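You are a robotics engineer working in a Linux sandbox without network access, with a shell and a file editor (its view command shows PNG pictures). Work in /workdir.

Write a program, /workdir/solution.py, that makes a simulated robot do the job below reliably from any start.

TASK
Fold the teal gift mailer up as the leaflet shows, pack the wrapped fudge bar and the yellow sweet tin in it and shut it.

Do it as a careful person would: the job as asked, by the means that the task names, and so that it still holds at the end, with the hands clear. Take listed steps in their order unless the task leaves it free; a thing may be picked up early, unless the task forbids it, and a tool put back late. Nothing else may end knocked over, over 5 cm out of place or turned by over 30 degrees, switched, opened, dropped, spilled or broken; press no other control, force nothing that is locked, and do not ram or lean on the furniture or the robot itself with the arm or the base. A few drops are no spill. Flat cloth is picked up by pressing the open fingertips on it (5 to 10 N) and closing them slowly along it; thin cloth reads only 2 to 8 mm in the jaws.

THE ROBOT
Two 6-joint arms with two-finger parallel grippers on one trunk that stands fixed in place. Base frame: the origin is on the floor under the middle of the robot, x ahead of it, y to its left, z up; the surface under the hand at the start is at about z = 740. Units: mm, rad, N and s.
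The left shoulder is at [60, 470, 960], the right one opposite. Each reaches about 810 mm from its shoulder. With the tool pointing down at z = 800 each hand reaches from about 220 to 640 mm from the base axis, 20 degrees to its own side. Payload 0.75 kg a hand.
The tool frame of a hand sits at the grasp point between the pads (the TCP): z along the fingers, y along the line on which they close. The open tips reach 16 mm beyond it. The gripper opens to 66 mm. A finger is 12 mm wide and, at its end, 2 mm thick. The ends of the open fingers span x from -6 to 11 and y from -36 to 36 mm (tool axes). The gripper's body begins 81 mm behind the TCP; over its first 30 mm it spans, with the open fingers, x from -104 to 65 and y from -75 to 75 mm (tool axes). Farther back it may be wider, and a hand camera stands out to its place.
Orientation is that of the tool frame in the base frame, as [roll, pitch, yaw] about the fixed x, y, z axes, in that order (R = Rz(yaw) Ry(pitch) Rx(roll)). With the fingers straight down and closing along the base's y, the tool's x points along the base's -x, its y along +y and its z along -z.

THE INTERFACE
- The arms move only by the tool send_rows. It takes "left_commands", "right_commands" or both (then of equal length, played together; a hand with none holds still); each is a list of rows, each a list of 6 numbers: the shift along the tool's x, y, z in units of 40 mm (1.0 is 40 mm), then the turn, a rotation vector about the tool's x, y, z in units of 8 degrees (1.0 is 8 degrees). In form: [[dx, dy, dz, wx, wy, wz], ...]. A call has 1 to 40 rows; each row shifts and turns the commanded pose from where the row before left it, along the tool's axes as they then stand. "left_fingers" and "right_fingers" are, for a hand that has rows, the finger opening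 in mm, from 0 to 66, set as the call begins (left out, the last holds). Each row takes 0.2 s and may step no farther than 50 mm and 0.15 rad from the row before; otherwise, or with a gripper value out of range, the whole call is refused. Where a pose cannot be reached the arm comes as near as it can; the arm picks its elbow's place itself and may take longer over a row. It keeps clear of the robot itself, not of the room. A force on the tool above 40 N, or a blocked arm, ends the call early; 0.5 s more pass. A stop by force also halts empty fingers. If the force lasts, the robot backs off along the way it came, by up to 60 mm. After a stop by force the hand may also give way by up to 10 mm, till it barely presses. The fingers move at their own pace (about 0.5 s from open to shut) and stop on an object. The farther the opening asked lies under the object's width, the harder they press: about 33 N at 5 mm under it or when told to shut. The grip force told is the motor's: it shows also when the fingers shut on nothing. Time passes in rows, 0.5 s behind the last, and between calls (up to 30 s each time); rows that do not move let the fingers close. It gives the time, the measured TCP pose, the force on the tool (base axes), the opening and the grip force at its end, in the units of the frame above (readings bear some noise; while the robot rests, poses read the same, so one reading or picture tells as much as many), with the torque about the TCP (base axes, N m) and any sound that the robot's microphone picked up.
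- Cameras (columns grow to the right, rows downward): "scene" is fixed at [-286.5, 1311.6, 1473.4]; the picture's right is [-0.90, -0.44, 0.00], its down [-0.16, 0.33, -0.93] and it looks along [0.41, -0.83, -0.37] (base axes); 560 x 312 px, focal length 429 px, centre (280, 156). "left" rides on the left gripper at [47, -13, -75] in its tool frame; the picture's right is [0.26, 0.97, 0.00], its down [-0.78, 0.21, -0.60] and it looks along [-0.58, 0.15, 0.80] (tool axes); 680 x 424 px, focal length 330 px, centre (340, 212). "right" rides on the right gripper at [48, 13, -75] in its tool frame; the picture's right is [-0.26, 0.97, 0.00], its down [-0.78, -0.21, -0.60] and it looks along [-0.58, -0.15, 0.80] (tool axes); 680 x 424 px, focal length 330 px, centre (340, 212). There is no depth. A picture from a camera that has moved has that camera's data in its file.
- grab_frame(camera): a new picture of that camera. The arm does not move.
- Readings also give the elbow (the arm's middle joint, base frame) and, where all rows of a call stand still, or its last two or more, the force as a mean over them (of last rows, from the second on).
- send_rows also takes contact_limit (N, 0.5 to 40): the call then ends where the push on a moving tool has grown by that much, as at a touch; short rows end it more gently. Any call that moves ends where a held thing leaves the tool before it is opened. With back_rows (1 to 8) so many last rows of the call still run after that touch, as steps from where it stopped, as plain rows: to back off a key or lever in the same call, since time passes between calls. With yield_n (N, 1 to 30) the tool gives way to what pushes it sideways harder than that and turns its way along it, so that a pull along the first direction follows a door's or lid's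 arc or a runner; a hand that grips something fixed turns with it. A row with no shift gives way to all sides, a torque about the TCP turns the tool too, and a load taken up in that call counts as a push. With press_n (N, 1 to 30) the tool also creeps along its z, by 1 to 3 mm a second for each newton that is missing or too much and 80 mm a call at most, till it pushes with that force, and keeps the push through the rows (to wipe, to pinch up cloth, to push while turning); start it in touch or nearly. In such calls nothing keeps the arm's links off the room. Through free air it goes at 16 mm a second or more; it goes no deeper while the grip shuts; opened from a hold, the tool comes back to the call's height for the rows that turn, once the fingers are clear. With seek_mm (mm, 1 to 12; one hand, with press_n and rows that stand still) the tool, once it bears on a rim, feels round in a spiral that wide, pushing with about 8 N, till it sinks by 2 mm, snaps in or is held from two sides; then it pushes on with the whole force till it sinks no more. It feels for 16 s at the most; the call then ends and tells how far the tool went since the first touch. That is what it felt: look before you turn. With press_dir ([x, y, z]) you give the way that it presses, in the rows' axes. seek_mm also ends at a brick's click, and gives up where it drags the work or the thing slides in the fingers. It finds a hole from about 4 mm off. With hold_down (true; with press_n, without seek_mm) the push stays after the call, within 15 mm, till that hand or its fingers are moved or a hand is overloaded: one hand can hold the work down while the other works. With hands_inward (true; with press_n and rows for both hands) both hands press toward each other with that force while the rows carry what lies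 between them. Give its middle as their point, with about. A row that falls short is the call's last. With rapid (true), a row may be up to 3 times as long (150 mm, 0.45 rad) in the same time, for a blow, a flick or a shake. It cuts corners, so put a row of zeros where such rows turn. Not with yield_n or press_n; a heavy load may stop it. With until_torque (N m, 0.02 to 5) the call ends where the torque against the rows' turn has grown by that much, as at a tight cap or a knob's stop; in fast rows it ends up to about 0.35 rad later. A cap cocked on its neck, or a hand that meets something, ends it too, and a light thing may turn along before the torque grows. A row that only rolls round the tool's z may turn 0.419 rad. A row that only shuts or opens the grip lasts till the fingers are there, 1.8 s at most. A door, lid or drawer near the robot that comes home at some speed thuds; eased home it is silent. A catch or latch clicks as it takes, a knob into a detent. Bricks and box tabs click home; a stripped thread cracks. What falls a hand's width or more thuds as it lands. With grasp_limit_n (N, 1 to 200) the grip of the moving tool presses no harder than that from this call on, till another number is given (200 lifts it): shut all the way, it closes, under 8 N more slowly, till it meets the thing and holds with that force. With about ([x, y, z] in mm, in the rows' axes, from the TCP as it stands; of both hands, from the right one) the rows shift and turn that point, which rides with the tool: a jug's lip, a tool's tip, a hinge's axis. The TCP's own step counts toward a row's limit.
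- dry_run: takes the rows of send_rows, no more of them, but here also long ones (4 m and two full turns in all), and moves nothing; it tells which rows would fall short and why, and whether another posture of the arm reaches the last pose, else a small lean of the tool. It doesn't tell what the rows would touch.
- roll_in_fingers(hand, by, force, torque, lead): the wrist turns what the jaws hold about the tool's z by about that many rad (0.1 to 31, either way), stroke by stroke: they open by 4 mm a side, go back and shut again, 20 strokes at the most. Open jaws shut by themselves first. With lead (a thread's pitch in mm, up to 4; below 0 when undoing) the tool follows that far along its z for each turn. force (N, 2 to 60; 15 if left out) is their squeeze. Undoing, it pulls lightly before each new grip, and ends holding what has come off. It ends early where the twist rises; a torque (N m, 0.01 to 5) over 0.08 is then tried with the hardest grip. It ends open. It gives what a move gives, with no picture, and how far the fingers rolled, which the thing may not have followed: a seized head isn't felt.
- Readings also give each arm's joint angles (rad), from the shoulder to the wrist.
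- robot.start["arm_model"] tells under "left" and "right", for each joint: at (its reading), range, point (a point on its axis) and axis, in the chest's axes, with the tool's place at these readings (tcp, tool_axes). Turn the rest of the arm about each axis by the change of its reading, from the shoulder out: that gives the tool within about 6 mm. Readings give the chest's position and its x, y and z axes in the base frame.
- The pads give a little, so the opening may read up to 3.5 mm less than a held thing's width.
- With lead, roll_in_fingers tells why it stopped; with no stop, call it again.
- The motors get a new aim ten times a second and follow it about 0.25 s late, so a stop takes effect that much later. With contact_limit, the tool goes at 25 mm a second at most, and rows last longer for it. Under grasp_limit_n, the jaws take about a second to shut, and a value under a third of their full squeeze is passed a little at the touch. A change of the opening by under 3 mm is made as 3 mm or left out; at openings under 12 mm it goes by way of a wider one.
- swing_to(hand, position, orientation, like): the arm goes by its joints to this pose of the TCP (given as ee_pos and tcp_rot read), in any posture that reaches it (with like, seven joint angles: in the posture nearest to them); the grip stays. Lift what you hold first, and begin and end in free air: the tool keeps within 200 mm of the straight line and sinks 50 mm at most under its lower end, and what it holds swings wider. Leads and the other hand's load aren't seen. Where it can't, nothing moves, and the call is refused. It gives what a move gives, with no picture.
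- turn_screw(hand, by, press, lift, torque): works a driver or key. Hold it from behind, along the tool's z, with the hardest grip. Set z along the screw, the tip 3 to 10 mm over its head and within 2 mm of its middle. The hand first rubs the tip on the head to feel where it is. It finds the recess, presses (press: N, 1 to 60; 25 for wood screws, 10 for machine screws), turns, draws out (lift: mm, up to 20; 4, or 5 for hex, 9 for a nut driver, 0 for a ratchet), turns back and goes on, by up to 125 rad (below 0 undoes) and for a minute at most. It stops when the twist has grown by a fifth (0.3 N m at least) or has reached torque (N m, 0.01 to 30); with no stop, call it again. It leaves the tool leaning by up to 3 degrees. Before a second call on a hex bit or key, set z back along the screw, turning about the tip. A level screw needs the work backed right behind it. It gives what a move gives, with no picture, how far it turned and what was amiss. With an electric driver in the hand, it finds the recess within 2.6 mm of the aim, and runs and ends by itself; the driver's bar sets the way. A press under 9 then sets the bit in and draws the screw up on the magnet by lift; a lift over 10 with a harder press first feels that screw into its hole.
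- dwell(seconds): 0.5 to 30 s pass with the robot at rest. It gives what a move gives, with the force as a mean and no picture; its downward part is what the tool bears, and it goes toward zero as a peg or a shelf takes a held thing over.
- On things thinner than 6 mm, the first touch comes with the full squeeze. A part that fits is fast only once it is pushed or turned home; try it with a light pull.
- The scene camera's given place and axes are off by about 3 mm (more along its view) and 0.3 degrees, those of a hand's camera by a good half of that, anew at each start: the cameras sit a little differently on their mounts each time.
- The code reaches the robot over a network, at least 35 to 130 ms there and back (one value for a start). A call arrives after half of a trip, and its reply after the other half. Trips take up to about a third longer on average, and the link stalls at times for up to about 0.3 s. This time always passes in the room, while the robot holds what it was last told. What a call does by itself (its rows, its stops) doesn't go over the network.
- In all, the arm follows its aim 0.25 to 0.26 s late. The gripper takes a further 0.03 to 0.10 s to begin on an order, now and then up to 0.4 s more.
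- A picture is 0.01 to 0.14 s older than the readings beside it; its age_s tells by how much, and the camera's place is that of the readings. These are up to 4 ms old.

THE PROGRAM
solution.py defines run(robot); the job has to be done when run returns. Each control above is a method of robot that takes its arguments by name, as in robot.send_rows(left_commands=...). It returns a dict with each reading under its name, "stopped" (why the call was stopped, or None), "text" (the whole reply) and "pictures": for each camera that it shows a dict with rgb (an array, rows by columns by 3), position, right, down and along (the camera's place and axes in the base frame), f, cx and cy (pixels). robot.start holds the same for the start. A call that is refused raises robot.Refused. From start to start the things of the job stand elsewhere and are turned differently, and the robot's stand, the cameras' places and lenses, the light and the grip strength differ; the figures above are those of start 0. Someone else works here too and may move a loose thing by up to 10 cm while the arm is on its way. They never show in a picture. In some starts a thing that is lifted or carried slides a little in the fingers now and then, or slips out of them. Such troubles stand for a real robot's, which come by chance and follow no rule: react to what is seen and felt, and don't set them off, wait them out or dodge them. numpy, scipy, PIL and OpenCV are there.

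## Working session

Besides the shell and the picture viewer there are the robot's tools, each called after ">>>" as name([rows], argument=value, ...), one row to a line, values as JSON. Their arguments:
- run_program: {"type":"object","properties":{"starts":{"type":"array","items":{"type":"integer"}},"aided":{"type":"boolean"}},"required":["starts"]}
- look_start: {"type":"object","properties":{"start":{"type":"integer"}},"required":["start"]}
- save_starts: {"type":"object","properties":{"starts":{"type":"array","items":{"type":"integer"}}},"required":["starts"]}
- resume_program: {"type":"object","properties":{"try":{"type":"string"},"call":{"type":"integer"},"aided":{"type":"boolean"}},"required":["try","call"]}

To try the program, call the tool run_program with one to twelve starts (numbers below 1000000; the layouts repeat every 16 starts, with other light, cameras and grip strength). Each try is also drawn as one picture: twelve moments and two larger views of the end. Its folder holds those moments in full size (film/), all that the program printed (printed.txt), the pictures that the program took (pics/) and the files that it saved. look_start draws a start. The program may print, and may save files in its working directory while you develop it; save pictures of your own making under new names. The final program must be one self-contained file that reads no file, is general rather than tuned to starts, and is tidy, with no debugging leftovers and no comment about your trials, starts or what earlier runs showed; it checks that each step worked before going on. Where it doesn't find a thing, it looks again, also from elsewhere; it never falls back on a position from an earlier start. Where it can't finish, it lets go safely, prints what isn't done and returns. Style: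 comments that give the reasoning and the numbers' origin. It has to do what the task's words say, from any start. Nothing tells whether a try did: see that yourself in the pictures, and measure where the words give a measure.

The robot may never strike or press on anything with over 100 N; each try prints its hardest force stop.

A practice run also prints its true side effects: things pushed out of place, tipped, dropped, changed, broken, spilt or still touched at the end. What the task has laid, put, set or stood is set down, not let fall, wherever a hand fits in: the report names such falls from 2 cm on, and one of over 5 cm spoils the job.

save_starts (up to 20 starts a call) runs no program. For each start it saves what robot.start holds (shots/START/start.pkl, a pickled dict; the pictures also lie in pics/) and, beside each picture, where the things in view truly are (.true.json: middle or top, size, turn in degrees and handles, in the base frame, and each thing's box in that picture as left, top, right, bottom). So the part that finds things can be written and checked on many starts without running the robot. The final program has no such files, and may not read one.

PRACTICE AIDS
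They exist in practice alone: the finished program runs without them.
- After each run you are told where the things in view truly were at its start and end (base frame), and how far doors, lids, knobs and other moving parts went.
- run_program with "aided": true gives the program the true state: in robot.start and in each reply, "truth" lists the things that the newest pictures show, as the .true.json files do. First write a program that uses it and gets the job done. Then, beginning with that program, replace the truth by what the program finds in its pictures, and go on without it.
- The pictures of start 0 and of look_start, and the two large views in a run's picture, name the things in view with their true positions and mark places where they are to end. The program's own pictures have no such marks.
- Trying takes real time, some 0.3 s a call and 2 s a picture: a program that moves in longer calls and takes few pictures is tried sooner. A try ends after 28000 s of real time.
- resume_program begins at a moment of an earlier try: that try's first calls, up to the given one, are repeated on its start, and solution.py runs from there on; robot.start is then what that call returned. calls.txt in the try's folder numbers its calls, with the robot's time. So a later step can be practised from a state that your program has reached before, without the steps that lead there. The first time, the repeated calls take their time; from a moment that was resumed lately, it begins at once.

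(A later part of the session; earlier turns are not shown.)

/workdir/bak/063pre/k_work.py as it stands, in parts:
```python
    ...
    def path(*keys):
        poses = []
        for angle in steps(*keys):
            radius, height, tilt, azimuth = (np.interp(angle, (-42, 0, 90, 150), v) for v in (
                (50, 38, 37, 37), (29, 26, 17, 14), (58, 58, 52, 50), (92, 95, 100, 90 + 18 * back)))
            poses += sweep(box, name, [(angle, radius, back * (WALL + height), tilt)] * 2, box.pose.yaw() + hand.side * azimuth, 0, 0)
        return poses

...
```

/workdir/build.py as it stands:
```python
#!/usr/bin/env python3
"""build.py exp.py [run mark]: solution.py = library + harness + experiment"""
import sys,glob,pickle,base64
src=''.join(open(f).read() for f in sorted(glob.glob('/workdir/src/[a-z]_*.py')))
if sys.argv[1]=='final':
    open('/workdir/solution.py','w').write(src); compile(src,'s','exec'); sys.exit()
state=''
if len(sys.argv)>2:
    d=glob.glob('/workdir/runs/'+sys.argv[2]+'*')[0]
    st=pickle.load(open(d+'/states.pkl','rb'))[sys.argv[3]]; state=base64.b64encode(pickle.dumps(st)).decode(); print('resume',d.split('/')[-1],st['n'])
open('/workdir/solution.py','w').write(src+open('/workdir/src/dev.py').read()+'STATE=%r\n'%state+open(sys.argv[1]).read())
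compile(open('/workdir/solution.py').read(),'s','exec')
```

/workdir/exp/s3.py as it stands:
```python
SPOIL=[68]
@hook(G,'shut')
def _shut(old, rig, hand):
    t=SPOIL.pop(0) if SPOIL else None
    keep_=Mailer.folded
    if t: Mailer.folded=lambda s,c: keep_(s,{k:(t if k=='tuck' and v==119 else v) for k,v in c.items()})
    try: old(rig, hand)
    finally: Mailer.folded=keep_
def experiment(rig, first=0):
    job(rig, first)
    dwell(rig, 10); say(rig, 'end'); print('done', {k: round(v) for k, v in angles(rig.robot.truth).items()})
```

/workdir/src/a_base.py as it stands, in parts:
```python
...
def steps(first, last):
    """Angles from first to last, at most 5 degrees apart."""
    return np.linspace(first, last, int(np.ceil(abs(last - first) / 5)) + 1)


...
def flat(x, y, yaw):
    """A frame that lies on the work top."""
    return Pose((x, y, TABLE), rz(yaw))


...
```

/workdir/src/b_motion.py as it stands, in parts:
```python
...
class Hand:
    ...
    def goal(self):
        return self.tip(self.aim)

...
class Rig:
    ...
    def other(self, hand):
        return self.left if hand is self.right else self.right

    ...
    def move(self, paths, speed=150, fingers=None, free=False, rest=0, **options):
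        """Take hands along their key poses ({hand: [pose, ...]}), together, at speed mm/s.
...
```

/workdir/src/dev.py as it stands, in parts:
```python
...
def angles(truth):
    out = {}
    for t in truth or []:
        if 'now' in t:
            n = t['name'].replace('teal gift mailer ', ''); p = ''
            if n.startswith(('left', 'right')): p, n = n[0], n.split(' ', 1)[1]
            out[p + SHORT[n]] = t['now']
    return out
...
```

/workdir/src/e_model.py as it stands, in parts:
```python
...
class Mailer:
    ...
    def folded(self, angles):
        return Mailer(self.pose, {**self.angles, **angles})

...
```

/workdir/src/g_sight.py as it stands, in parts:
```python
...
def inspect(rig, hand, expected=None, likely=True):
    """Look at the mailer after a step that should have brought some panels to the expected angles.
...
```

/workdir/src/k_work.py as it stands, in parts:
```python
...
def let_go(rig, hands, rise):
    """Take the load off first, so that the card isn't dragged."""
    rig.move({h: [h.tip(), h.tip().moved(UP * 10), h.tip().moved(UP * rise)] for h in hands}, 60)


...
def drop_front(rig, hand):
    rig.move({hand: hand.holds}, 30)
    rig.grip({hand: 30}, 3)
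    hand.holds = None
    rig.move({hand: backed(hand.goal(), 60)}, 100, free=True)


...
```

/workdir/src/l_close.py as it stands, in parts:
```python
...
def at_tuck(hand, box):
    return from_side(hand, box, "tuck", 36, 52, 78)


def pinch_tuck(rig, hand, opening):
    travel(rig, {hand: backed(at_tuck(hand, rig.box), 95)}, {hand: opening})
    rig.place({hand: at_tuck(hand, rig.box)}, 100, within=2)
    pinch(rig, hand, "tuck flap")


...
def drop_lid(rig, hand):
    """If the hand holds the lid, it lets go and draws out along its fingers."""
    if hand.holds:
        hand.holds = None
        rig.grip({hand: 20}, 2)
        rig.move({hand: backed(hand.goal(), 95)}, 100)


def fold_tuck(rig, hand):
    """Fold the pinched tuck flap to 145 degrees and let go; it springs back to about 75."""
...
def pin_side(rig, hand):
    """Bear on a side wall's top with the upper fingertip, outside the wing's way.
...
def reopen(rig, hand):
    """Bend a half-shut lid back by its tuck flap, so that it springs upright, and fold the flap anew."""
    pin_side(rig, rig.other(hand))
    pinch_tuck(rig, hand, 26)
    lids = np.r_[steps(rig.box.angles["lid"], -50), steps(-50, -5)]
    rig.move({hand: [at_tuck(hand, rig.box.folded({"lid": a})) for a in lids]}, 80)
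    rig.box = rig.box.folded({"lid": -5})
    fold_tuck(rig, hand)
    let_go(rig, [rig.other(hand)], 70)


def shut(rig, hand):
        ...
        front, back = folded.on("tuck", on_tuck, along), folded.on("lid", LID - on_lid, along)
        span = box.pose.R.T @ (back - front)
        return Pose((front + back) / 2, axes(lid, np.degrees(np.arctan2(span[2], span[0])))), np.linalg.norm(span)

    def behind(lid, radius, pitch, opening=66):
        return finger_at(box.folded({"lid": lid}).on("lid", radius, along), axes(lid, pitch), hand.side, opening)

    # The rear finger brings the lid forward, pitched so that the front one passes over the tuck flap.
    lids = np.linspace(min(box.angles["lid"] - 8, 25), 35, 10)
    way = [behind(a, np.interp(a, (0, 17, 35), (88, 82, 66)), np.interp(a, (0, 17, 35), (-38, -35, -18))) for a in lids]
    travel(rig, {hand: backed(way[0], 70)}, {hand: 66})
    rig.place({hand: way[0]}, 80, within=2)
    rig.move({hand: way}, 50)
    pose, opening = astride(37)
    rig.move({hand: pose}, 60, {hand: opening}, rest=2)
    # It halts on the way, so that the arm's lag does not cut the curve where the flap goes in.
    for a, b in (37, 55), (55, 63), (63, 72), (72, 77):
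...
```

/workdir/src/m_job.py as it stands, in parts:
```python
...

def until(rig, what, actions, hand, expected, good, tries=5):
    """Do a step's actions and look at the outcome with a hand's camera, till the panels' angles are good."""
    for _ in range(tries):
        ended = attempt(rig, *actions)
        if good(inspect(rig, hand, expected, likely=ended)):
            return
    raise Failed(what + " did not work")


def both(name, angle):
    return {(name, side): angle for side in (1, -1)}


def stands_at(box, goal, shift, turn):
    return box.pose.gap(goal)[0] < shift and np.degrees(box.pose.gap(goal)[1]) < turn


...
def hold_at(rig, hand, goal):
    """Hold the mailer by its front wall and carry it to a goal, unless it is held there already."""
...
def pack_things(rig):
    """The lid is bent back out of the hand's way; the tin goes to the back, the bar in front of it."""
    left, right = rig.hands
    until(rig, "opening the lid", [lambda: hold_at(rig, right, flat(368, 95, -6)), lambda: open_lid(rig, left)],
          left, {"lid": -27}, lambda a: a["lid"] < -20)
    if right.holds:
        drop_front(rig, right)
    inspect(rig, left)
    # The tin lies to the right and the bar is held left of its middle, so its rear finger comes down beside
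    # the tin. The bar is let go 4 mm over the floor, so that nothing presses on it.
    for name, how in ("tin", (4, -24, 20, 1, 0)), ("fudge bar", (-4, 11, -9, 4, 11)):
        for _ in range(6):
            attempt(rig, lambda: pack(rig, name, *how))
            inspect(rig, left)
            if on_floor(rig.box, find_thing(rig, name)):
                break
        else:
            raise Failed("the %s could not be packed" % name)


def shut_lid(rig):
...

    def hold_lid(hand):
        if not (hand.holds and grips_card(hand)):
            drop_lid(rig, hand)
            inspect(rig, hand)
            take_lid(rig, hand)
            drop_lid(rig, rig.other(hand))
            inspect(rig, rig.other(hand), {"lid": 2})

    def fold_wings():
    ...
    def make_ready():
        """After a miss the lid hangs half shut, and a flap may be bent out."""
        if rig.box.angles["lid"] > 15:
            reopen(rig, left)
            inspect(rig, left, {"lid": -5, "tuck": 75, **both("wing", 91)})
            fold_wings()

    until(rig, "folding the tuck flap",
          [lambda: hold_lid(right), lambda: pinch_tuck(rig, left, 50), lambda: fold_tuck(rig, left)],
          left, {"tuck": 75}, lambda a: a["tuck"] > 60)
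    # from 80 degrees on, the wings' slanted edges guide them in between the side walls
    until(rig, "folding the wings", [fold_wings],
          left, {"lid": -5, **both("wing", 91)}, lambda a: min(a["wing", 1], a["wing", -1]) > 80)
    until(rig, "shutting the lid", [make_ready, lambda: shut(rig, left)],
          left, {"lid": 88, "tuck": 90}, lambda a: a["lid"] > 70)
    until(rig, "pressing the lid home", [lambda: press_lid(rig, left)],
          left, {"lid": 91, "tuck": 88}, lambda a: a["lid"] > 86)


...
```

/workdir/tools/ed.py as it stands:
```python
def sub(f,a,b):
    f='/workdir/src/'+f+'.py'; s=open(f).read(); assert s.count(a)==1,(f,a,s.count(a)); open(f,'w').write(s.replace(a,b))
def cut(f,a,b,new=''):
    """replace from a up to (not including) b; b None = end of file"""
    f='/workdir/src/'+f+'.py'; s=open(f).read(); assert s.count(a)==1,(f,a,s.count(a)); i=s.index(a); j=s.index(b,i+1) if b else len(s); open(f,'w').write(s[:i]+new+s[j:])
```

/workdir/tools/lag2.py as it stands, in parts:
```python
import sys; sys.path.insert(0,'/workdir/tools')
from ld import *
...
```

```bash
cd /workdir; cat src/k_work.py
```

```text
# ---------------------------------------------------------------- front and back wall
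# A wall's crease springs back by about 63 degrees from the farthest it was bent, so each panel is
# bent that much too far. The hand gives way by about 1.5 mm for each newton: loaded() allows for it.

def leaning(azimuth, tilt, roll=0):
    """Tool axes of a hand that leans by tilt toward an azimuth.

    With roll 0 the fingers are abreast and the camera is below; with roll +-90 one lies over the other.
    """
    return rz(azimuth - 180) @ ry(-tilt) @ DOWN @ rz(roll)


def stacked(azimuth, tilt, camera=180):
    """One finger over the other, with the camera toward an azimuth. Also the lower finger's sign."""
    roll = 90 if sind(camera - azimuth) * (leaning(0, 0, 90)[1, 0]) > 0 else -90
    return leaning(azimuth, tilt, roll), int(np.sign(leaning(0, 0, roll)[0, 1]))


def finger_at(point, R, sign, opening):
    """The pose that puts the tip of one finger (sign: its side along the tool's y) at a point."""
    return Pose(np.asarray(point, float) - R[:, 1] * sign * opening / 2, R)


def press(rig, poses, force):
    """Come straight down on the card at {hand: pose} with shut fingers, and bear on it."""
    rig.place({h: p.moved(UP * 8) for h, p in poses.items()}, 100, fingers={h: 0 for h in poses}, within=2)
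    rig.move({h: [p, h.loaded(p, -UP * force)] for h, p in poses.items()}, 25)


def let_go(rig, hands, rise):
    """Take the load off first, so that the card isn't dragged."""
    rig.move({h: [h.tip(), h.tip().moved(UP * 10), h.tip().moved(UP * rise)] for h in hands}, 60)


def slide(rig, goal, spots, lean=25):
    """Drag the flat blank toward a goal with fingertips pressed on it at {hand: (x, y)}."""
    def on(hand, pose):
        return Pose(pose @ (*spots[hand], CARD), leaning(hand.side * 110, lean))

    def pulling(hand, a, b):                  # the table's friction is nearly as much as the 5 N pressed with
        return hand.loaded(on(hand, b), 4.5 * unit(on(hand, b).p - on(hand, a).p) - 5 * UP)

    start = rig.box.pose
    travel(rig, {h: on(h, start).moved(UP * 60) if h in spots else parked(h) for h in rig.hands}, {h: 0 for h in spots})
    press(rig, {h: on(h, start) for h in spots}, 5)
    way = [start.toward(goal, u) for u in np.linspace(0, 1, 20)]
    rig.move({h: [pulling(h, a, b) for a, b in zip(way, way[1:])] for h in spots}, 80)
    let_go(rig, list(spots), 60)
    rig.box = Mailer(goal, rig.box.angles)


def curl(rig, hand, name, length, angle):
    """Bend a flat panel up: one finger stands behind its crease, the other squeezes its edge, and the hand rocks.

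    The crease takes about 6 N at the edge. Friction gives that from a squeeze of 15 N, and the standing
    finger needs 22 N of weight not to slide under that squeeze.
    """
    squeeze, weight = 15, 22
    out = rig.box.pose.R @ PANELS[name][2]
    azimuth, span = np.degrees(np.arctan2(out[1], out[0])), length + 7
    edge = rig.box.folded({name: 0}).on(name, length - 2)
    foot = edge - out * span + UP * CARD
    R, outer = stacked(azimuth, 4.5)          # a lean that sets the outer finger lower by the card's thickness
    start = finger_at(edge + out * 7, R, outer, span)

    def rocked(tilt, force):
        return hand.loaded(finger_at(foot, stacked(azimuth, tilt)[0], -outer, span), -UP * force, foot)

    travel(rig, {rig.other(hand): parked(rig.other(hand)), hand: start.moved(UP * 60)}, {hand: span})
    rig.place({hand: start.moved(UP * 6)}, 80)
    # The outer finger comes down on the table and nudges the blank, so it is sure to lie against the edge.
    nudge = [hand.loaded(start.moved(-out * d), -UP * 5) for d in (0, 11)]
    rig.move({hand: nudge + [hand.loaded(finger_at(edge, stacked(azimuth, 2.5)[0], outer, span), -UP * weight)]}, 25)
    rig.move({hand: rocked(2, weight)}, fingers={hand: span - 12}, rest=3, grasp_limit_n=squeeze)
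    rig.move({hand: [rocked(a, weight) for a in steps(2, -angle)[1:]]}, 60, rest=3)
    rig.move({hand: rocked(-angle, 9)})        # opening drives the lower finger down, so most of the load goes first
    rig.move({hand: rocked(-angle, 0)}, fingers={hand: 66}, rest=2, grasp_limit_n=200)
    let_go(rig, [hand], 50)


def on_face(box, name, key, azimuth, opening=0, camera=180):
    """The lower fingertip on a panel's outer face, for a key: its angle, radius, place along, and the hand's tilt."""
    angle, radius, along, tilt = key
    R, lower = stacked(azimuth, tilt, camera)
    return finger_at(box.folded({name: angle}).on(name, radius, along, 0 if opening else 1), R, lower, opening)


def sweep(box, name, keys, *hold):
    """Poses of on_face() through a list of keys, 5 degrees apart."""
    return [on_face(box, name, key, *hold) for a, b in zip(keys, keys[1:])
            for key in np.linspace(a, b, int(abs(b[0] - a[0]) / 5) + 2)[1:]]


def felt_angle(hand, box, name, opening, sign):
    """The angle of a panel whose outer face touches this fingertip."""
    _, crease, out, _ = PANELS[name]
    tip = hand.tip() @ (0, sign * opening / 2, 0)
    d = box.folded({name: 0}).frame(name).inv() @ tip - crease
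    return np.degrees(np.arctan2(d[2], d @ out) + (CARD / 2 + (0 if opening else 1)) / np.hypot(d[2], d @ out))


def dragged(box, holder, hold):
    """The mailer, moved as far as the fingertips that press on it have given way since hold."""
    return Mailer(box.pose.moved((holder.tip().p - hold.p) * (1, 1, 0)), box.angles)


def raise_back(rig):
    """Slip a finger under the bent tuck flap and swing back wall and lid up as one board.

    With the jaws wide open and tilted by 60 degrees, the lower finger lies flattest while the
    gripper's body still clears the table.
    """
    (left, right), box = rig.hands, rig.box
    hold = Pose(box.pose @ (15, 0, CARD), stacked(-88, 38)[0])
    R, lower = stacked(88, 60)
    start, *under = (finger_at(box.pose @ p, R, lower, 66) for p in ((280, 10, 4.5), (266, 10, 4.5), (240, 10, 10)))
    travel(rig, {right: hold.moved(UP * 60), left: start.moved(UP * 50)}, {left: 66, right: 0})
    press(rig, {right: hold}, 16)
    rig.place({left: start}, 80)
    rig.move({left: under}, 40)
    # the radius is that of the tuck flap's middle; the lid comes near the holding hand at 112 degrees
    keys = [(3, 186, 10, 60), (15, 188, 10, 60), (30, 190, 10, 58), (50, 192, 10, 55), (75, 194, 10, 50),
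            (100, 195, 10, 45), (112, 195, 10, 45)]
    rig.move({left: sweep(box, "back", keys, 88, 66)}, 60)
    rig.dwell(10)                             # a crease sets while it is held
    rig.move({left: sweep(box, "back", keys[:-4:-1] + [(45, 200, 10, 55), (40, 240, 10, 55)], 88, 66)}, 100)
    let_go(rig, [right], 30)


def crease_back(rig):
    """Fold the half-raised back wall right over the floor, so that it springs back to upright.

    The finger pushes just above the lid's crease (radius 72), which then hardly bends.
    """
    (left, right), box = rig.hands, rig.box
    hold = Pose(box.pose @ (-50, -80, CARD), leaning(box.pose.yaw() - 146, 43, 105))      # beside the lid's way
    keys = [(35, 200, -40, 70), (40, 140, -50, 70), (60, 125, -55, 70), (80, 80, -55, 65), (100, 72, -40, 55),
            (138, 72, -35, 45)]
    travel(rig, {right: hold.moved(UP * 50), left: on_face(box, "back", keys[0], 88)}, {left: 0, right: 0})
    press(rig, {right: hold}, 20)
    hold = right.tip()
    rig.move({left: sweep(box, "back", keys, 88)}, 70)
    pin = left.goal()
    for force in (7, 11, 15):
        if felt_angle(left, dragged(box, right, hold), "back", 0, stacked(88, 45)[1]) > 137:
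            break
        rig.move({left: left.loaded(pin, -UP * force)}, 40, rest=1)
    # From here on the folding finger pins the mailer by itself, and the lid needs the holder's room.
    box = dragged(box, right, hold)
    rig.box = box.folded({"back": 138})
    let_go(rig, [right], 10)
    travel(rig, {right: parked(right)})
    rig.move({left: left.loaded(on_face(box, "back", (156, 72, -35, 45), 88), -UP * 21)}, 40, rest=2)
    rig.dwell(2)
    rig.move({left: sweep(box, "back", [(145, 72, -35, 45), (90, 72, -40, 55), (25, 110, -50, 55)], 88)}, 80)
    let_go(rig, [left], 60)


def raise_front(rig):
    """Slip a finger under the bent front wall, beside its thumb notch, and fold it over to 146 degrees."""
    (left, right), box = rig.hands, rig.box
    hold = Pose(box.pose @ (18, 75, CARD), leaning(box.pose.yaw() + 90, 40, 90))
    R, lower = stacked(-85, 60)
    start, *under = (finger_at(box.pose @ p, R, lower, 66) for p in ((-122, 45, 4.5), (-108, 45, 4.5), (-98, 45, 8)))
    travel(rig, {left: hold.moved(UP * 70), right: start.moved(UP * 50)}, {left: 0, right: 66})
    press(rig, {left: hold}, 20)
    hold = left.tip()
    rig.place({right: start}, 80)
    rig.move({right: under}, 40)
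    keys = [(10, 45, 45, 60), (30, 47, 45, 60), (60, 48, 45, 60), (90, 48, 45, 55), (135, 48, 45, 50)]
    rig.move({right: sweep(box, "front", keys, -85, 66)}, 50)
    key = keys[-1]
    for _ in range(4):                        # the arm gives way, so the wall is pushed on till it is felt to be there
        short = 146 - felt_angle(right, dragged(box, left, hold), "front", 66, lower)
        if short < 1.5 or key[0] >= 170:
            break
        last, key = key, (min(key[0] + short + 2, 170), *key[1:])
        rig.move({right: sweep(box, "front", [last, key], -85, 66)}, 40, rest=1)
    rig.dwell(2)
    rig.move({right: sweep(box, "front", [key, (90, 50, 45, 50), (50, 70, 45, 50)], -85, 66)}, 80)
    let_go(rig, [left, right], 70)


# ---------------------------------------------------------------- ears and side walls
# One hand holds the mailer by its front wall while the other works on its own side.

def front_grip(hand, box, lean=32):
    """The pose that pinches the standing front wall from above, halfway down and clear of the notch."""
    # On the flat blank the fingers would lie level, pointing at the crease.
    R = box.frame("front").R @ ry(-90) @ rz(90 * hand.side) @ DOWN @ ry(lean)
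    return Pose(box.on("front", HEIGHT - 30, hand.side * 38, -CARD / 2), R)


def grips_card(hand):
    """One or two layers of card read 1.8 to 5.5 mm."""
    return 0.9 < hand.opening < 7


def pinch(rig, hand, what):
    rig.grip({hand: 0}, 4)
    if not grips_card(hand):
        raise Failed("the %s is not in the fingers" % what)


def grips_front(hand, box):
    """Whether the hand still has the front wall, about where it took it."""
    return grips_card(hand) and front_grip(hand, box).gap(hand.tip())[0] < 22


def take_front(rig, hand):
    # Leaning to its own side leaves the other hand room; on a mailer turned far that would point at the robot.
    grip = front_grip(hand, rig.box.folded({"front": 88}), 32 if abs(rig.box.pose.yaw()) < 30 else 12)
    travel(rig, {hand: backed(grip, 60)}, {hand: 34})
    rig.place({hand: grip}, 80)
    pinch(rig, hand, "front wall")
    hand.holds = grip


def drop_front(rig, hand):
    rig.move({hand: hand.holds}, 30)
    rig.grip({hand: 30}, 3)
    hand.holds = None
    rig.move({hand: backed(hand.goal(), 60)}, 100, free=True)


def carry_box(rig, hand, goal):
    """Slide the held mailer over the table, with a little of its weight taken off."""
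    start, grip = rig.box.pose, rig.box.pose.inv() @ hand.holds
    rig.move({hand: [start.toward(goal, u).moved(UP * 2) @ grip for u in np.linspace(0, 1, 12)] + [goal @ grip]},
             100, rest=1)
    hand.holds, rig.box.pose = goal @ grip, goal


def fold_ear(rig, hand, wall):
    """Push an ear round to 158 degrees with shut fingers, from behind it: it may lean outward by 35."""
    box, back = rig.box, 1 if wall == "back" else -1
    # At these angles of the ear: the fingertip's radius and height, the hand's tilt and azimuth. The tip goes
    # lower as the ear turns in, to stay on it. At the back, the hand has to start flat enough to pass under the wing.
    angles = (-42, 0, 90, 150)
    course = ((50, 38, 37, 37), (29, 26, 17, 14), (58, 58, 52, 50) if back > 0 else (50, 50, 52, 50),
              (92, 95, 100, 90 + 18 * back))

    def pose(angle):
        radius, height, tilt, azimuth = (np.interp(angle, angles, values) for values in course)
        return on_face(box, (wall + " ear", hand.side), (angle, radius, back * (WALL + height), tilt),
                       box.pose.yaw() + hand.side * azimuth, 0, 0)

    start = pose(-42)
    travel(rig, {hand: backed(start, 35)}, {hand: 0})
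    rig.place({hand: start}, 80)
    rig.move({hand: [pose(a) for a in steps(-42, 158)]}, 50)
    rig.move({hand: [pose(a) for a in steps(158, 60)] + [pose(60).moved(-start.R[:, 2] * 50)]}, 80)


def stand_back(rig, hand):
    """Bring back wall and lid upright with the pad of an open finger, reaching down behind the wing.

    A back wall that leans out by 10 degrees lifts its ears into the way of the side walls' tops.
    """
    box = rig.box

    def pose(angle):
        R = leaning(box.pose.yaw() + hand.side * 90, 52)       # steep enough to clear a half-raised side wall
        return finger_at(box.folded({"back": angle}).on("lid", 78, hand.side * 64), R, hand.side, 66)

    first = box.angles["back"] - 14
    travel(rig, {hand: backed(pose(first), 85)}, {hand: 66})
    rig.move({hand: [pose(a) for a in steps(first, 97)]}, 70, rest=1)
    rig.move({hand: [pose(70), backed(pose(70), 85)]}, 90)
    rig.box = box.folded({"back": 85})


def raise_side(rig, hand):
    """Swing a side's three panels up as one board, with a finger under them."""
    box, holder, side = rig.box, rig.other(hand), hand.side
    grip, azimuth = holder.holds, box.pose.yaw() + side * 90
    R, lower = stacked(azimuth, 60, 0)
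    start, *under = (finger_at(box.pose @ (0, side * y, z), R, lower, 66) for y, z in ((232, 5), (210, 5), (190, 9)))
    travel(rig, {hand: start.moved(UP * 40)}, {hand: 66})
    rig.place({hand: start}, 60)
    # Tipped by 5 degrees over its far edge, the mailer lifts this side's end by 26 mm.
    far_edge = Pose(box.pose @ (0, -side * SIDE, 0), box.pose.R)
    rig.move({holder: grip.about(far_edge, rx(side * 5)).moved(UP)}, 40)
    rig.move({hand: under}, 40)
    rig.move({holder: [grip, holder.loaded(grip, -UP * 14)]}, 30)
    keys = [(5, 102, 0, 60), (30, 104, 0, 60), (60, 106, 0, 60), (115, 106, 0, 60)]      # the ears stop it about here
    rig.move({hand: sweep(box, ("outer", side), keys, azimuth, 66, 0)}, 60)
    rig.move({hand: sweep(box, ("outer", side), [keys[-1], (60, 112, 0, 60), (45, 160, 0, 60)], azimuth, 66, 0)}, 80)


def over_side(hand, box, y, z, tilt, opening):
    """Fingers astride a side wall, the inner one at (y, z), leaning 7 degrees off the lid."""
    R, outer = stacked(box.pose.yaw() + hand.side * 90, tilt, 0)
    return finger_at(box.pose @ (-2, hand.side * y, z), R @ ry(7), -outer, opening)


def roll_side(rig, hand):
    """Draw the raised side in over the ears, and close the jaws on it so that its inner wall hangs down."""
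    box, holder = rig.box, rig.other(hand)
    rig.move({holder: holder.loaded(holder.holds, -UP * 14)}, 30)
    # The inner finger follows the inner wall's outer face: (y, z, tilt), from the side's cross-section.
    if box.angles["top", hand.side] + box.angles["inner", hand.side] < 60:
        opening, keys = 55, [(190, 80, 15), (140, 96, 19), (100, 104, 24), (70, 100, 26), (48, 84, 28), (42, 68, 28)]
    else:                                     # rolled before and sprung out, it leans lower
        opening, keys = 45, [(105, 100, 25), (102, 63, 25), (51, 63, 25)]
    travel(rig, {hand: over_side(hand, box, *keys[0], opening)}, {hand: opening})
    rig.move({hand: [over_side(hand, box, *key, opening) for key in keys[1:]]}, 70)
    for y, z, tilt, opening in (42, 46, 15, 50), (50, 30, 0, 40), (61, 32, 0, 29), (71, 36, 0, 19):
        rig.move({hand: over_side(hand, box, y, z, tilt, opening)}, 50, {hand: opening})


def lock_side(rig, hand):
    """Pinch the doubled wall and rock it till its tabs click into the floor's slots."""
    box, heard = rig.box, rig.clicks

    def tilted(pose, tilt, height):
        return pose.about(Pose(box.pose @ (0, hand.side * 90, height), box.pose.R), rx(hand.side * tilt))

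    for _ in range(8):
        rig.move({hand: over_side(hand, box, 80, 38, 0, 10)}, 50, {hand: 16}, rest=1)
        rig.grip({hand: 0}, 3)
        grip = hand.tip()
        if hand.opening > 10:                 # wider than the wall and an ear: the tabs drag on the floor
            rig.move({hand: tilted(grip, -14, 38).moved(UP * 3)}, 40, rest=2)
            rig.move({hand: grip}, 40, rest=1)
        rig.move({hand: hand.loaded(tilted(grip, 18, 62), -UP * 14)}, 40, rest=2)
        rig.move({hand: tilted(grip, 18, 62)}, 30)
        if rig.clicks > heard:
            break
    rig.move({hand: [over_side(hand, box, 70, z, 0, 30) for z in (45, 85)]}, 80, {hand: 30})


def press_top(rig, hand):
    """Push the wall's narrow top down, so that the tabs are home."""
    top = Pose(rig.box.pose @ (-2, hand.side * 82.5, 66), rig.box.pose.R @ ry(-20) @ rz(hand.side * 90) @ DOWN)
    travel(rig, {hand: top.moved(UP * 30)}, {hand: 0})
    press(rig, {hand: top}, 20)
    let_go(rig, [hand], 40)
```

```bash
cd /workdir; cat src/f_route.py src/e_model.py
```

```text
# ---------------------------------------------------------------- ways through free air

def block(x, y, z, pose=Pose((0, 0, 0), np.eye(3))):
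    """An obstacle: its inverse frame and its lower and upper corner."""
    return (pose.inv(), *np.array([x, y, z], float).T)


FAR = 2000
ROOM = [      # measured in the cameras' pictures, with about 20 mm to spare
    block((-FAR, FAR), (-FAR, FAR), (0, TABLE + 20)),                          # the work top with what lies on it
    block((-FAR, 180), (-FAR, FAR), (0, 850)),                                 # the robot's platform
    block((745, FAR), (-FAR, FAR), (0, FAR)),                                  # the wall
    block((680, FAR), (225, FAR), (0, 885)),                                   # the window sill
    block((0, FAR), (-FAR, -305), (-FAR, 340), Pose((400, 0, TABLE), ry(31))),     # the leaflet's corner
]
FAST = 170                                     # mm/s; 0.136 rad a row where a radian counts as 250 mm
LEVER = vec(450, 500, 400, 150, 220, 100)      # mm that the hand sweeps for a radian of each joint


def balls(hand, q, opening):
    """Centres and radii of balls that cover a hand and its arm, from the task sheet's measures."""
    tool, joints, _ = hand.chain.links(q + hand.zero)
    parts = [(2, sign * (opening / 2 + y), z, r) for sign in (1, -1)
             for y, z, r in ((1, 11, 6), (4, 0, 8), (8, -16, 13), (12, -36, 19), (16, -60, 26))]
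    parts += [(-4, y, -96, 29) for y in (-56, -28, 0, 28, 56)]
    parts += [(0, 0, -145, 40), (0, 0, -200, 40), (-81, 0, -110, 36), (-45, 0, -120, 22)]
    parts += [(53, -13 * hand.side, -86, 20)]
    parts = np.array(parts, float)
    arm = np.vstack([np.linspace(joints[4], joints[2], 7)[1:], np.linspace(joints[2], joints[1], 5)[1:-1]])
    return np.vstack([tool @ parts[:, :3], arm]) + hand.shift, np.r_[parts[:, 3], [35] * len(arm)]


def body(hand):
    """The balls of an arm where it is told to be."""
    return balls(hand, hand.aim, hand.opening)


def obstacles(box):
    """The room and the mailer's panels, as arrays for clearance()."""
    blocks = list(ROOM)
    for name in PANELS if box else ():
        outline = PANELS[name][3]
        blocks.append((box.frame(name).inv(), outline.min(0), outline.max(0)))
    return [np.array(column) for column in zip(*((b.R, b.p, lo, hi) for b, lo, hi in blocks))]


def apart(own, other):
    """The least distance between two arms' balls."""
    return (np.linalg.norm(own[0][:, None] - other[0], axis=2) - own[1][:, None] - other[1]).min()


def clearance(own, blocks, other):
    """The least distance of an arm's balls from the blocks and from the other arm's balls."""
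    centres, radii = own
    R, p, lo, hi = blocks
    local = R @ centres.T + p[..., None]
    outside = np.maximum(lo[..., None] - local, local - hi[..., None])
    distance = np.linalg.norm(np.maximum(outside, 0), axis=1) + np.minimum(outside.max(1), 0)
    return min((distance - radii).min(), apart(own, other) - 10)


def has_room(rig, hand, tip, margin):
    """Whether the open hand reaches a pose with a margin to everything."""
    return hand.reaches(tip) and clearance(
        balls(hand, hand.solve(tip)[0], 66), obstacles(rig.box), body(rig.other(hand))) > margin


def route(rig, hand, tip, opening):
    """Key poses to tip that keep a margin from everything: a random tree search in joint space."""
    goal, err = hand.solve(tip)
    if err > 3:
        raise Failed("the %s hand cannot reach %s" % (hand.name, np.round(tip.p)))
    blocks, other = obstacles(rig.box), body(rig.other(hand))
    ends = np.array([hand.aim, goal])
    margin = 25 if rig.box else 50            # till the mailer is found, the arms are not calibrated either
    room = np.array([clearance(balls(hand, q, opening), blocks, other) for q in ends])

    def length(d):
        return np.linalg.norm(d * LEVER, axis=-1)

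    def linked(a, b):
        for u in random.permutation(np.linspace(0, 1, int(length(b - a) / 15) + 2)[1:]):
            q = a + (b - a) * u
            needed = min(margin, *(room - 2 + 0.12 * length(ends - q)))      # near its ends, as tight as they are
            if clearance(balls(hand, q, opening), blocks, other) < needed:
                return False
        return True

    def nearest(tree, q):
        return tree[int(np.argmin(length(np.array([way[-1] for way in tree]) - q)))]

    random = np.random.default_rng(0)
    trees, found = [[[q]] for q in ends], linked(*ends) and list(ends)
    for i in range(0 if found else 3000):
        q = ends[0] + (ends[1] - ends[0]) * random.uniform(-0.1, 1.1)
        q = np.clip(q + random.normal(size=6) * vec(0.4, 0.35, 0.45, 0.4, 0.4, 0.5), *hand.easy)
        way = nearest(trees[i % 2], q)
        q = way[-1] + (q - way[-1]) * min(1, random.uniform(30, 200) / length(q - way[-1]))
        if linked(way[-1], q):
            trees[i % 2].append(way + [q])
            rest = nearest(trees[1 - i % 2], q)
            if linked(q, rest[-1]):
                found = (way + [q] + rest[::-1])[::1 - 2 * (i % 2)]
                break
    if not found:
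        raise Failed("no free way for the %s hand" % hand.name)
    poses = []
    while len(found) > 1:                     # cut the corners that can be cut
        last = next(k for k in range(len(found) - 1, 0, -1) if k == 1 or linked(found[0], found[k]))
        count = int(np.abs(found[last] - found[0]).max() / 0.08) + 2
        poses += [hand.tip(q) for q in np.linspace(found[0], found[last], count)[1:]]
        found = found[last:]
    return poses[:-1] + [tip]


def travel(rig, poses, fingers=None, rest=1):
    """Through free air to {hand: pose}, one hand after the other; an idle hand that is in the way is parked."""
    fingers = fingers or {}

    def blocked(hand):
        other = rig.other(hand)
        return apart(balls(hand, hand.solve(poses[hand])[0], 66), balls(other, other.aim, 66)) < 40

    order = sorted(poses, key=blocked)
    first = rig.other(order[0])
    if blocked(order[0]) and not first.holds:
        rig.move({first: route(rig, first, parked(first), first.opening)}, FAST, free=True)
    for hand in order:
        opening = {hand: fingers[hand]} if hand in fingers else {}
        if not opening and max(hand.goal().gap(poses[hand])) < 0.1:
            continue
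        way = route(rig, hand, poses[hand], max([hand.opening, *opening.values()]))
        rig.move({hand: way}, FAST, opening, free=True, rest=rest)


def park(rig):
    travel(rig, {hand: parked(hand) for hand in rig.hands})


def back_off(rig, hand):
    """After trouble: take the load off, set down what is carried, open a little and draw back."""
    rig.move({hand: hand.tip()}, 60)
    # only the bar and the tin are over 30 wide; they are lowered till the hand lags by 5 mm, which is a few N
    while hand.grip_force > 1.5 and hand.opening > 30 and hand.error()[2] < 5 and hand.tip().p[2] > TABLE + 8:
        rig.move({hand: hand.goal().moved(-UP * 4)}, 40, rest=1)
    rig.grip({hand: min(hand.opening + 14, 66)}, 2, grasp_limit_n=200)
    hand.holds = None
    for distance in (80, 40):
        if hand.reaches(backed(hand.goal(), distance)) and hand.goal().p[2] < TABLE + 200:
            rig.move({hand: backed(hand.goal(), distance).moved(UP * 10)}, 80)
            break


def withdraw(rig, hands):
    """Back off with each hand, whatever becomes of the other."""
    for hand in hands:
        with suppress(Failed):
            back_off(rig, hand)


def attempt(rig, *actions):
    """Do actions in turn and tell whether they ran to their end; if not, hands that hold nothing are drawn back."""
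    try:
        for action in actions:
            action()
    except Failed:
        withdraw(rig, [hand for hand in rig.hands if not hand.holds])
        return False
    return True


# ---------------------------------------------------------------- the mailer as hinged panels
# Creases and outlines are measured in rectified pictures of the flat blank. A side panel's name
# carries its side: 1 is left, -1 is right.

WALL, SIDE, EAR = 53.5, 88.3, 85.0       # creases of front and back wall (x), side walls and ears (y)
HEIGHT, LID = 60.7, 103.5                # from the floor's crease to the lid's, and on to the tuck flap's
WING = 76.7                              # creases of the lid's wings (y)


def make_panels():
    """name: (parent, a point of the crease, the direction away from it, outline), all on the flat blank."""
    def whole(half):
        return half + [(x, -y) for x, y in half[::-1]]

    panels = {
        "floor": (None, (0, 0), (1, 0), whole([(WALL, SIDE), (-WALL, SIDE)])),
        "front": ("floor", (-WALL, 0), (-1, 0), whole([(-WALL, EAR), (-114.2, EAR), (-114.2, 10), (-107, 7), (-104, 1)])),
        "back": ("floor", (WALL, 0), (1, 0), whole([(114.2, EAR), (WALL, EAR)])),
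        "lid": ("back", (114.2, 0), (1, 0), whole([(217.7, WING), (114.2, WING)])),
        "tuck": ("lid", (217.7, 0), (1, 0),
                 whole([(272, 50), (270.3, 58), (265.6, 65.1), (258.4, 69.8), (250, 71.5), (217.7, 71.5)])),
    }
    ear = [(56.5, EAR), (112, EAR), (111, 109), (97.5, 133), (60, 133), (56.5, 129)]
    sides = {
        "outer": ("floor", SIDE, [(-54.3, SIDE), (54.3, SIDE), (54.3, 149.3), (-54.3, 149.3)]),
        "top": ("outer", 149.3, [(-50.3, 149.3), (50.3, 149.3), (50.3, 156.1), (-50.3, 156.1)]),
        "inner": ("top", 156.1, [(-50.3, 156.1), (50.3, 156.1), (48, 215), (-48, 215)]),
        "front ear": ("front", EAR, [(-x, y) for x, y in ear]),
        "back ear": ("back", EAR, ear),
        "wing": ("lid", WING, [(117.5, WING), (211.5, WING), (194, 128), (161.5, 128), (150, 120.5), (140, 113),
                               (130, 103), (122, 91), (118, 80)]),
    }
    for side in (1, -1):
        for name, (parent, crease, outline) in sides.items():
            panels[name, side] = (parent if parent in panels else (parent, side), (0, side * crease), (0, side),
                                  [(x, side * y) for x, y in outline])
    return {name: (parent, vec(*point, CARD / 2), vec(*out, 0), np.array([(x, y, CARD / 2) for x, y in outline]))
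            for name, (parent, point, out, outline) in panels.items()}


PANELS = make_panels()
HINGES = list(PANELS)[1:]


class Mailer:
    """Where the mailer stands, and how far each panel is folded up from its parent (degrees)."""

    def __init__(self, pose, angles=None):
        self.pose = pose
        self.angles = dict.fromkeys(HINGES, 0.0)
        self.angles.update(angles or {})

    def folded(self, angles):
        return Mailer(self.pose, {**self.angles, **angles})

    def frame(self, name):
        """The pose that takes a panel's points on the flat blank to where they are now."""
        parent = PANELS[name][0]
        return self.frame(parent) @ self.hinge(name) if parent else self.pose

    def frames(self):
        """The frames of all panels, as arrays of origins and of axes."""
        found = {"floor": self.pose}
        for name in HINGES:
            found[name] = found[PANELS[name][0]] @ self.hinge(name)
        return np.array([f.p for f in found.values()]), np.array([f.R for f in found.values()])

    def hinge(self, name):
        _, crease, out, _ = PANELS[name]
        turn = rot(vec(out[1], -out[0], 0) * np.radians(self.angles[name]))
        return Pose(crease - turn @ crease, turn)

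    def on(self, name, radius, along=0.0, off=0.0):
        """A point of a panel: so far from its crease, along the crease's x or y, and off its outer face."""
        _, crease, out, _ = PANELS[name]
        return self.frame(name) @ (crease + out * radius + np.abs(np.cross(out, UP)) * along - UP * (off + CARD / 2))
```

```bash
cd /workdir; for f in runs/0[5-7]*/log.txt; do grep -a -B1 "^mark folding the tuck flap\|^mark folding the wings\|^mark 6" $f | grep -a seen | sed 's/([^)]*)//g' | awk -v f=$(basename $(dirname $f)) '{printf "%s: %s %s %s | ", f, $6,$8,$10} END{if(NR)print ""}' | sed 's/| [0-9]*_start[0-9]*:/|/g'; done | tail -50
```

```text
060_start13: 373 93 -7 | 380 90 -5 | 
060_start15: 375 84 -5 | 386 83 -3 | 
060_start3: 375 88 -8 | 386 83 -7 | 
060_start5: 379 86 -6 | 386 86 -4 | 
061_start1: 374 94 -7 | 383 89 -5 | 
061_start10: 369 92 -6 | 379 90 -6 | 
061_start14: 373 86 -6 | 381 82 -3 | 
061_start2: 377 91 -7 | 382 88 -4 | 
061_start8: 377 91 -7 | 383 91 -6 | 
062_start0: 378 95 -5 | 385 89 -4 | 
062_start11: 374 89 -7 | 380 84 -4 | 
062_start12: 374 93 -6 | 
062_start19: 371 97 -8 | 381 92 -7 | 
062_start26: 371 92 -6 | 379 89 -4 | 
062_start29: 369 90 -6 | 375 90 -4 | 
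062_start4: 380 90 -6 | 389 88 -5 | 
062_start6: 372 89 -6 | 380 88 -4 | 
062_start7: 374 90 -7 | 381 87 -5 | 
062_start8: 367 92 -7 | 377 91 -5 | 
062_start9: 378 84 -4 | 383 82 -2 | 
063_start12: 375 90 -7 | 384 93 -5 | 
063_start17: 372 89 -6 | 379 87 -5 | 
063_start18: 378 91 -7 | 387 96 -5 | 
063_start21: 371 94 -4 | 381 94 1 | 
063_start23: 370 96 -6 | 377 95 -4 | 
063_start30: 373 92 -7 | 383 91 -4 | 
063_start31: 380 81 -4 | 385 82 -1 | 
063_start35: 379 93 -9 | 393 95 -6 | 
063_start42: 368 93 -7 | 376 93 -5 | 
063_start45: 374 90 -6 | 384 93 -5 | 
065_start101: 373 84 -5 | 378 87 -1 | 
065_start102: 370 87 -6 | 378 87 -3 | 
065_start105: 378 82 -4 | 385 85 -3 | 
065_start106: 371 88 -8 | 383 92 -7 | 
071_start102: 368 91 -8 | 
```

```bash
cd /workdir; python3 - <<'E'
import sys; sys.path.insert(0,'/workdir/tools')
from ed import *
sub('l_close','''    """Bend a half-shut lid back by its tuck flap, so that it springs upright, and fold the flap anew."""
    pin_side(rig, rig.other(hand))
    pinch_tuck(rig, hand, 26)
    lids = np.r_[steps(rig.box.angles["lid"], -50), steps(-50, -5)]
    rig.move({hand: [at_tuck(hand, rig.box.folded({"lid": a})) for a in lids]}, 80)
    rig.box = rig.box.folded({"lid": -5})
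    fold_tuck(rig, hand)
    let_go(rig, [rig.other(hand)], 70)
''','''    """Bend a half-shut lid back by its tuck flap, so that it springs upright."""
    pin_side(rig, rig.other(hand))
    pinch_tuck(rig, hand, 26)
    lids = np.r_[steps(rig.box.angles["lid"], -50), steps(-50, 0)]
    rig.move({hand: [at_tuck(hand, rig.box.folded({"lid": a})) for a in lids]}, 80)
    hand.holds = hand.goal()
    drop_lid(rig, hand)
    let_go(rig, [rig.other(hand)], 70)
''')
sub('l_close','np.linspace(min(box.angles["lid"] - 8, 25), 35, 10)','np.linspace(box.angles["lid"] - 8, 35, 10)')
sub('m_job','''def until(rig, what''','''PACKING = flat(368, 95, -6)


def until(rig, what''')
sub('m_job','''poses.

PACKING''','''poses.

PACKING''')
sub('m_job','hold_at(rig, right, flat(368, 95, -6))','hold_at(rig, right, PACKING)')
sub('m_job','''    def hold_lid(hand):
''','''    def in_reach():
        if not stands_at(rig.box, PACKING, 35, 11):
            drop_lid(rig, right)
            hold_at(rig, right, PACKING)
            drop_front(rig, right)

    def hold_lid(hand):
''')
sub('m_job','''        """After a miss the lid hangs half shut, and a flap may be bent out."""
        if rig.box.angles["lid"] > 15:
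            reopen(rig, left)
            inspect(rig, left, {"lid": -5, "tuck": 75, **both("wing", 91)})
            fold_wings()
''','''        """After a miss the lid hangs half shut, and a wing may be bent out."""
        if rig.box.angles["lid"] > 20:
            reopen(rig, left)
            inspect(rig, left, {"lid": 0, **both("wing", 91)})
        in_reach()
        fold_wings()
''')
sub('m_job','[lambda: hold_lid(right), lambda: pinch_tuck','[in_reach, lambda: hold_lid(right), lambda: pinch_tuck')
sub('m_job','"folding the wings", [fold_wings],','"folding the wings", [in_reach, fold_wings],')
sub('m_job','''          left, {"lid": 91, "tuck": 88}, lambda a: a["lid"] > 86)''','''          left, {"lid": 91, "tuck": 88}, lambda a: a["lid"] > 84)      # the pictures give a shut lid within 6 degrees''')
E
./build.py exp/s3.py 071_start102 'folding the wings'
```

```text
resume 071_start102 608
```

>>> resume_program(try="071_start102", call=608, aided=true)

```text
start 102: the program ran to its end; ended at 1519 s after 79 calls; force stops 0; side effects: none; picture: runs/083_start102/film.png
truly, at the start (base frame, mm): teal gift mailer middle [368.0, -170.0, 741.0], turned -88.0 degrees; wrapped fudge bar middle [337.0, 178.0, 749.0], turned -28.0 degrees; teal gift mailer inside top [372.0, -170.0, 743.0], turned -88.0 degrees; yellow sweet tin middle [469.0, 84.0, 749.0], turned 2.0 degrees; teal gift mailer right back ear middle [454.0, -277.0, 741.0], turned to 0.0 degrees (shut 90.0, open 0.0); teal gift mailer right outer wall middle [372.0, -289.0, 741.0], turned to -0.0 degrees (shut 90.0, open 0.0); teal gift mailer right wall top middle [373.0, -323.0, 741.0], turned to 0.0 degrees (shut 90.0, open 0.0); teal gift mailer right inner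 wall middle [373.0, -356.0, 741.0], turned to 0.0 degrees (shut 90.0, open 0.0); teal gift mailer right lid wing middle [538.0, -265.0, 741.0], turned to 0.0 degrees (shut 90.0, open 0.0); teal gift mailer back wall middle [453.0, -168.0, 741.0], turned to -0.0 degrees (shut 90.0, open 0.0); teal gift mailer right front ear middle [289.0, -281.0, 741.0], turned to -0.0 degrees (shut 90.0, open 0.0); teal gift mailer lid middle [535.0, -166.0, 741.0], turned to -0.0 degrees (shut 90.0, open 0.0); teal gift mailer front wall middle [285.0, -173.0, 741.0], turned to 0.0 degrees (shut 90.0, open 0.0); leaflet middle [525.0, -539.0, 873.0], turned -96.0 degrees; teal gift mailer tuck flap middle [613.0, -164.0, 741.0], turned to -0.0 degrees (shut 90.0, open 0.0); teal gift mailer left back ear middle [448.0, -60.0, 741.0], turned to 0.0 degrees (shut 90.0, open 0.0)
truly, at the end (base frame, mm): teal gift mailer left wall top middle [382.0, 185.0, 803.0], turned to 89.6 degrees (shut 90.0, open 0.0); teal gift mailer lid middle [369.0, 101.0, 800.0], turned to 91.4 degrees (shut 90.0, open 0.0); teal gift mailer left lid wing middle [381.0, 177.0, 778.0], turned to 90.7 degrees (shut 90.0, open 0.0); teal gift mailer left outer wall middle [382.0, 188.0, 772.0], turned to 89.5 degrees (shut 90.0, open 0.0); teal gift mailer left inner wall middle [381.0, 181.0, 773.0], turned to 89.8 degrees (shut 90.0, open 0.0); teal gift mailer front wall middle [316.0, 109.0, 772.0], turned to 89.2 degrees (shut 90.0, open 0.0); teal gift mailer tuck flap middle [319.0, 108.0, 771.0], turned to 88.2 degrees (shut 90.0, open 0.0); teal gift mailer right wall top middle [357.0, 17.0, 802.0], turned to 93.4 degrees (shut 90.0, open 0.0); teal gift mailer back wall middle [421.0, 93.0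, 772.0], turned to 91.2 degrees (shut 90.0, open 0.0); teal gift mailer right lid wing middle [359.0, 25.0, 778.0], turned to 90.8 degrees (shut 90.0, open 0.0); teal gift mailer right front ear middle [327.0, 21.0, 771.0], turned to 89.5 degrees (shut 90.0, open 0.0); leaflet middle [526.0, -539.0, 873.0], turned -96.0 degrees; teal gift mailer right inner wall middle [357.0, 20.0, 772.0], turned to 85.9 degrees (shut 90.0, open 0.0); teal gift mailer right outer wall middle [356.0, 13.0, 772.0], turned to 89.6 degrees (shut 90.0, open 0.0)
truly, parts that move: teal gift mailer right back ear turns from 90 (shut) to 0 (open) degrees: 0 at the start, 0 to 0 on the way, 0 at the end; teal gift mailer right outer wall turns from 90 (shut) to 0 (open) degrees: -0 at the start, -0 to 89.8 on the way, 89.6 at the end; teal gift mailer right wall top turns from 90 (shut) to 0 (open) degrees: 0 at the start, 0 to 94.6 on the way, 93.4 at the end; teal gift mailer right inner wall turns from 90 (shut) to 0 (open) degrees: 0 at the start, 0 to 89.7 on the way, 85.9 at the end; teal gift mailer right lid wing turns from 90 (shut) to 0 (open) degrees: 0 at the start, 0 to 91 on the way, 90.8 at the end; teal gift mailer back wall turns from 90 (shut) to 0 (open) degrees: -0 at the start, -0 to 91.3 on the way, 91.2 at the end; teal gift mailer right front ear turns from 90 (shut) to 0 (open) degrees: -0 at the start, -0 to 89.7 on the way, 89.5 at the end; teal gift mailer lid turns from 90 (shut) to 0 (open) degrees: -0 at the start, -45.9 to 91.4 on the way, 91.4 at the end
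done {'lT': 90, 'LID': 91, 'lW': 91, 'lO': 90, 'lI': 90, 'FW': 89, 'TF': 88, 'rT': 93, 'BW': 91, 'rW': 91, 'rFE': 90, 'rI': 86}
tries 4 trouble 0
```

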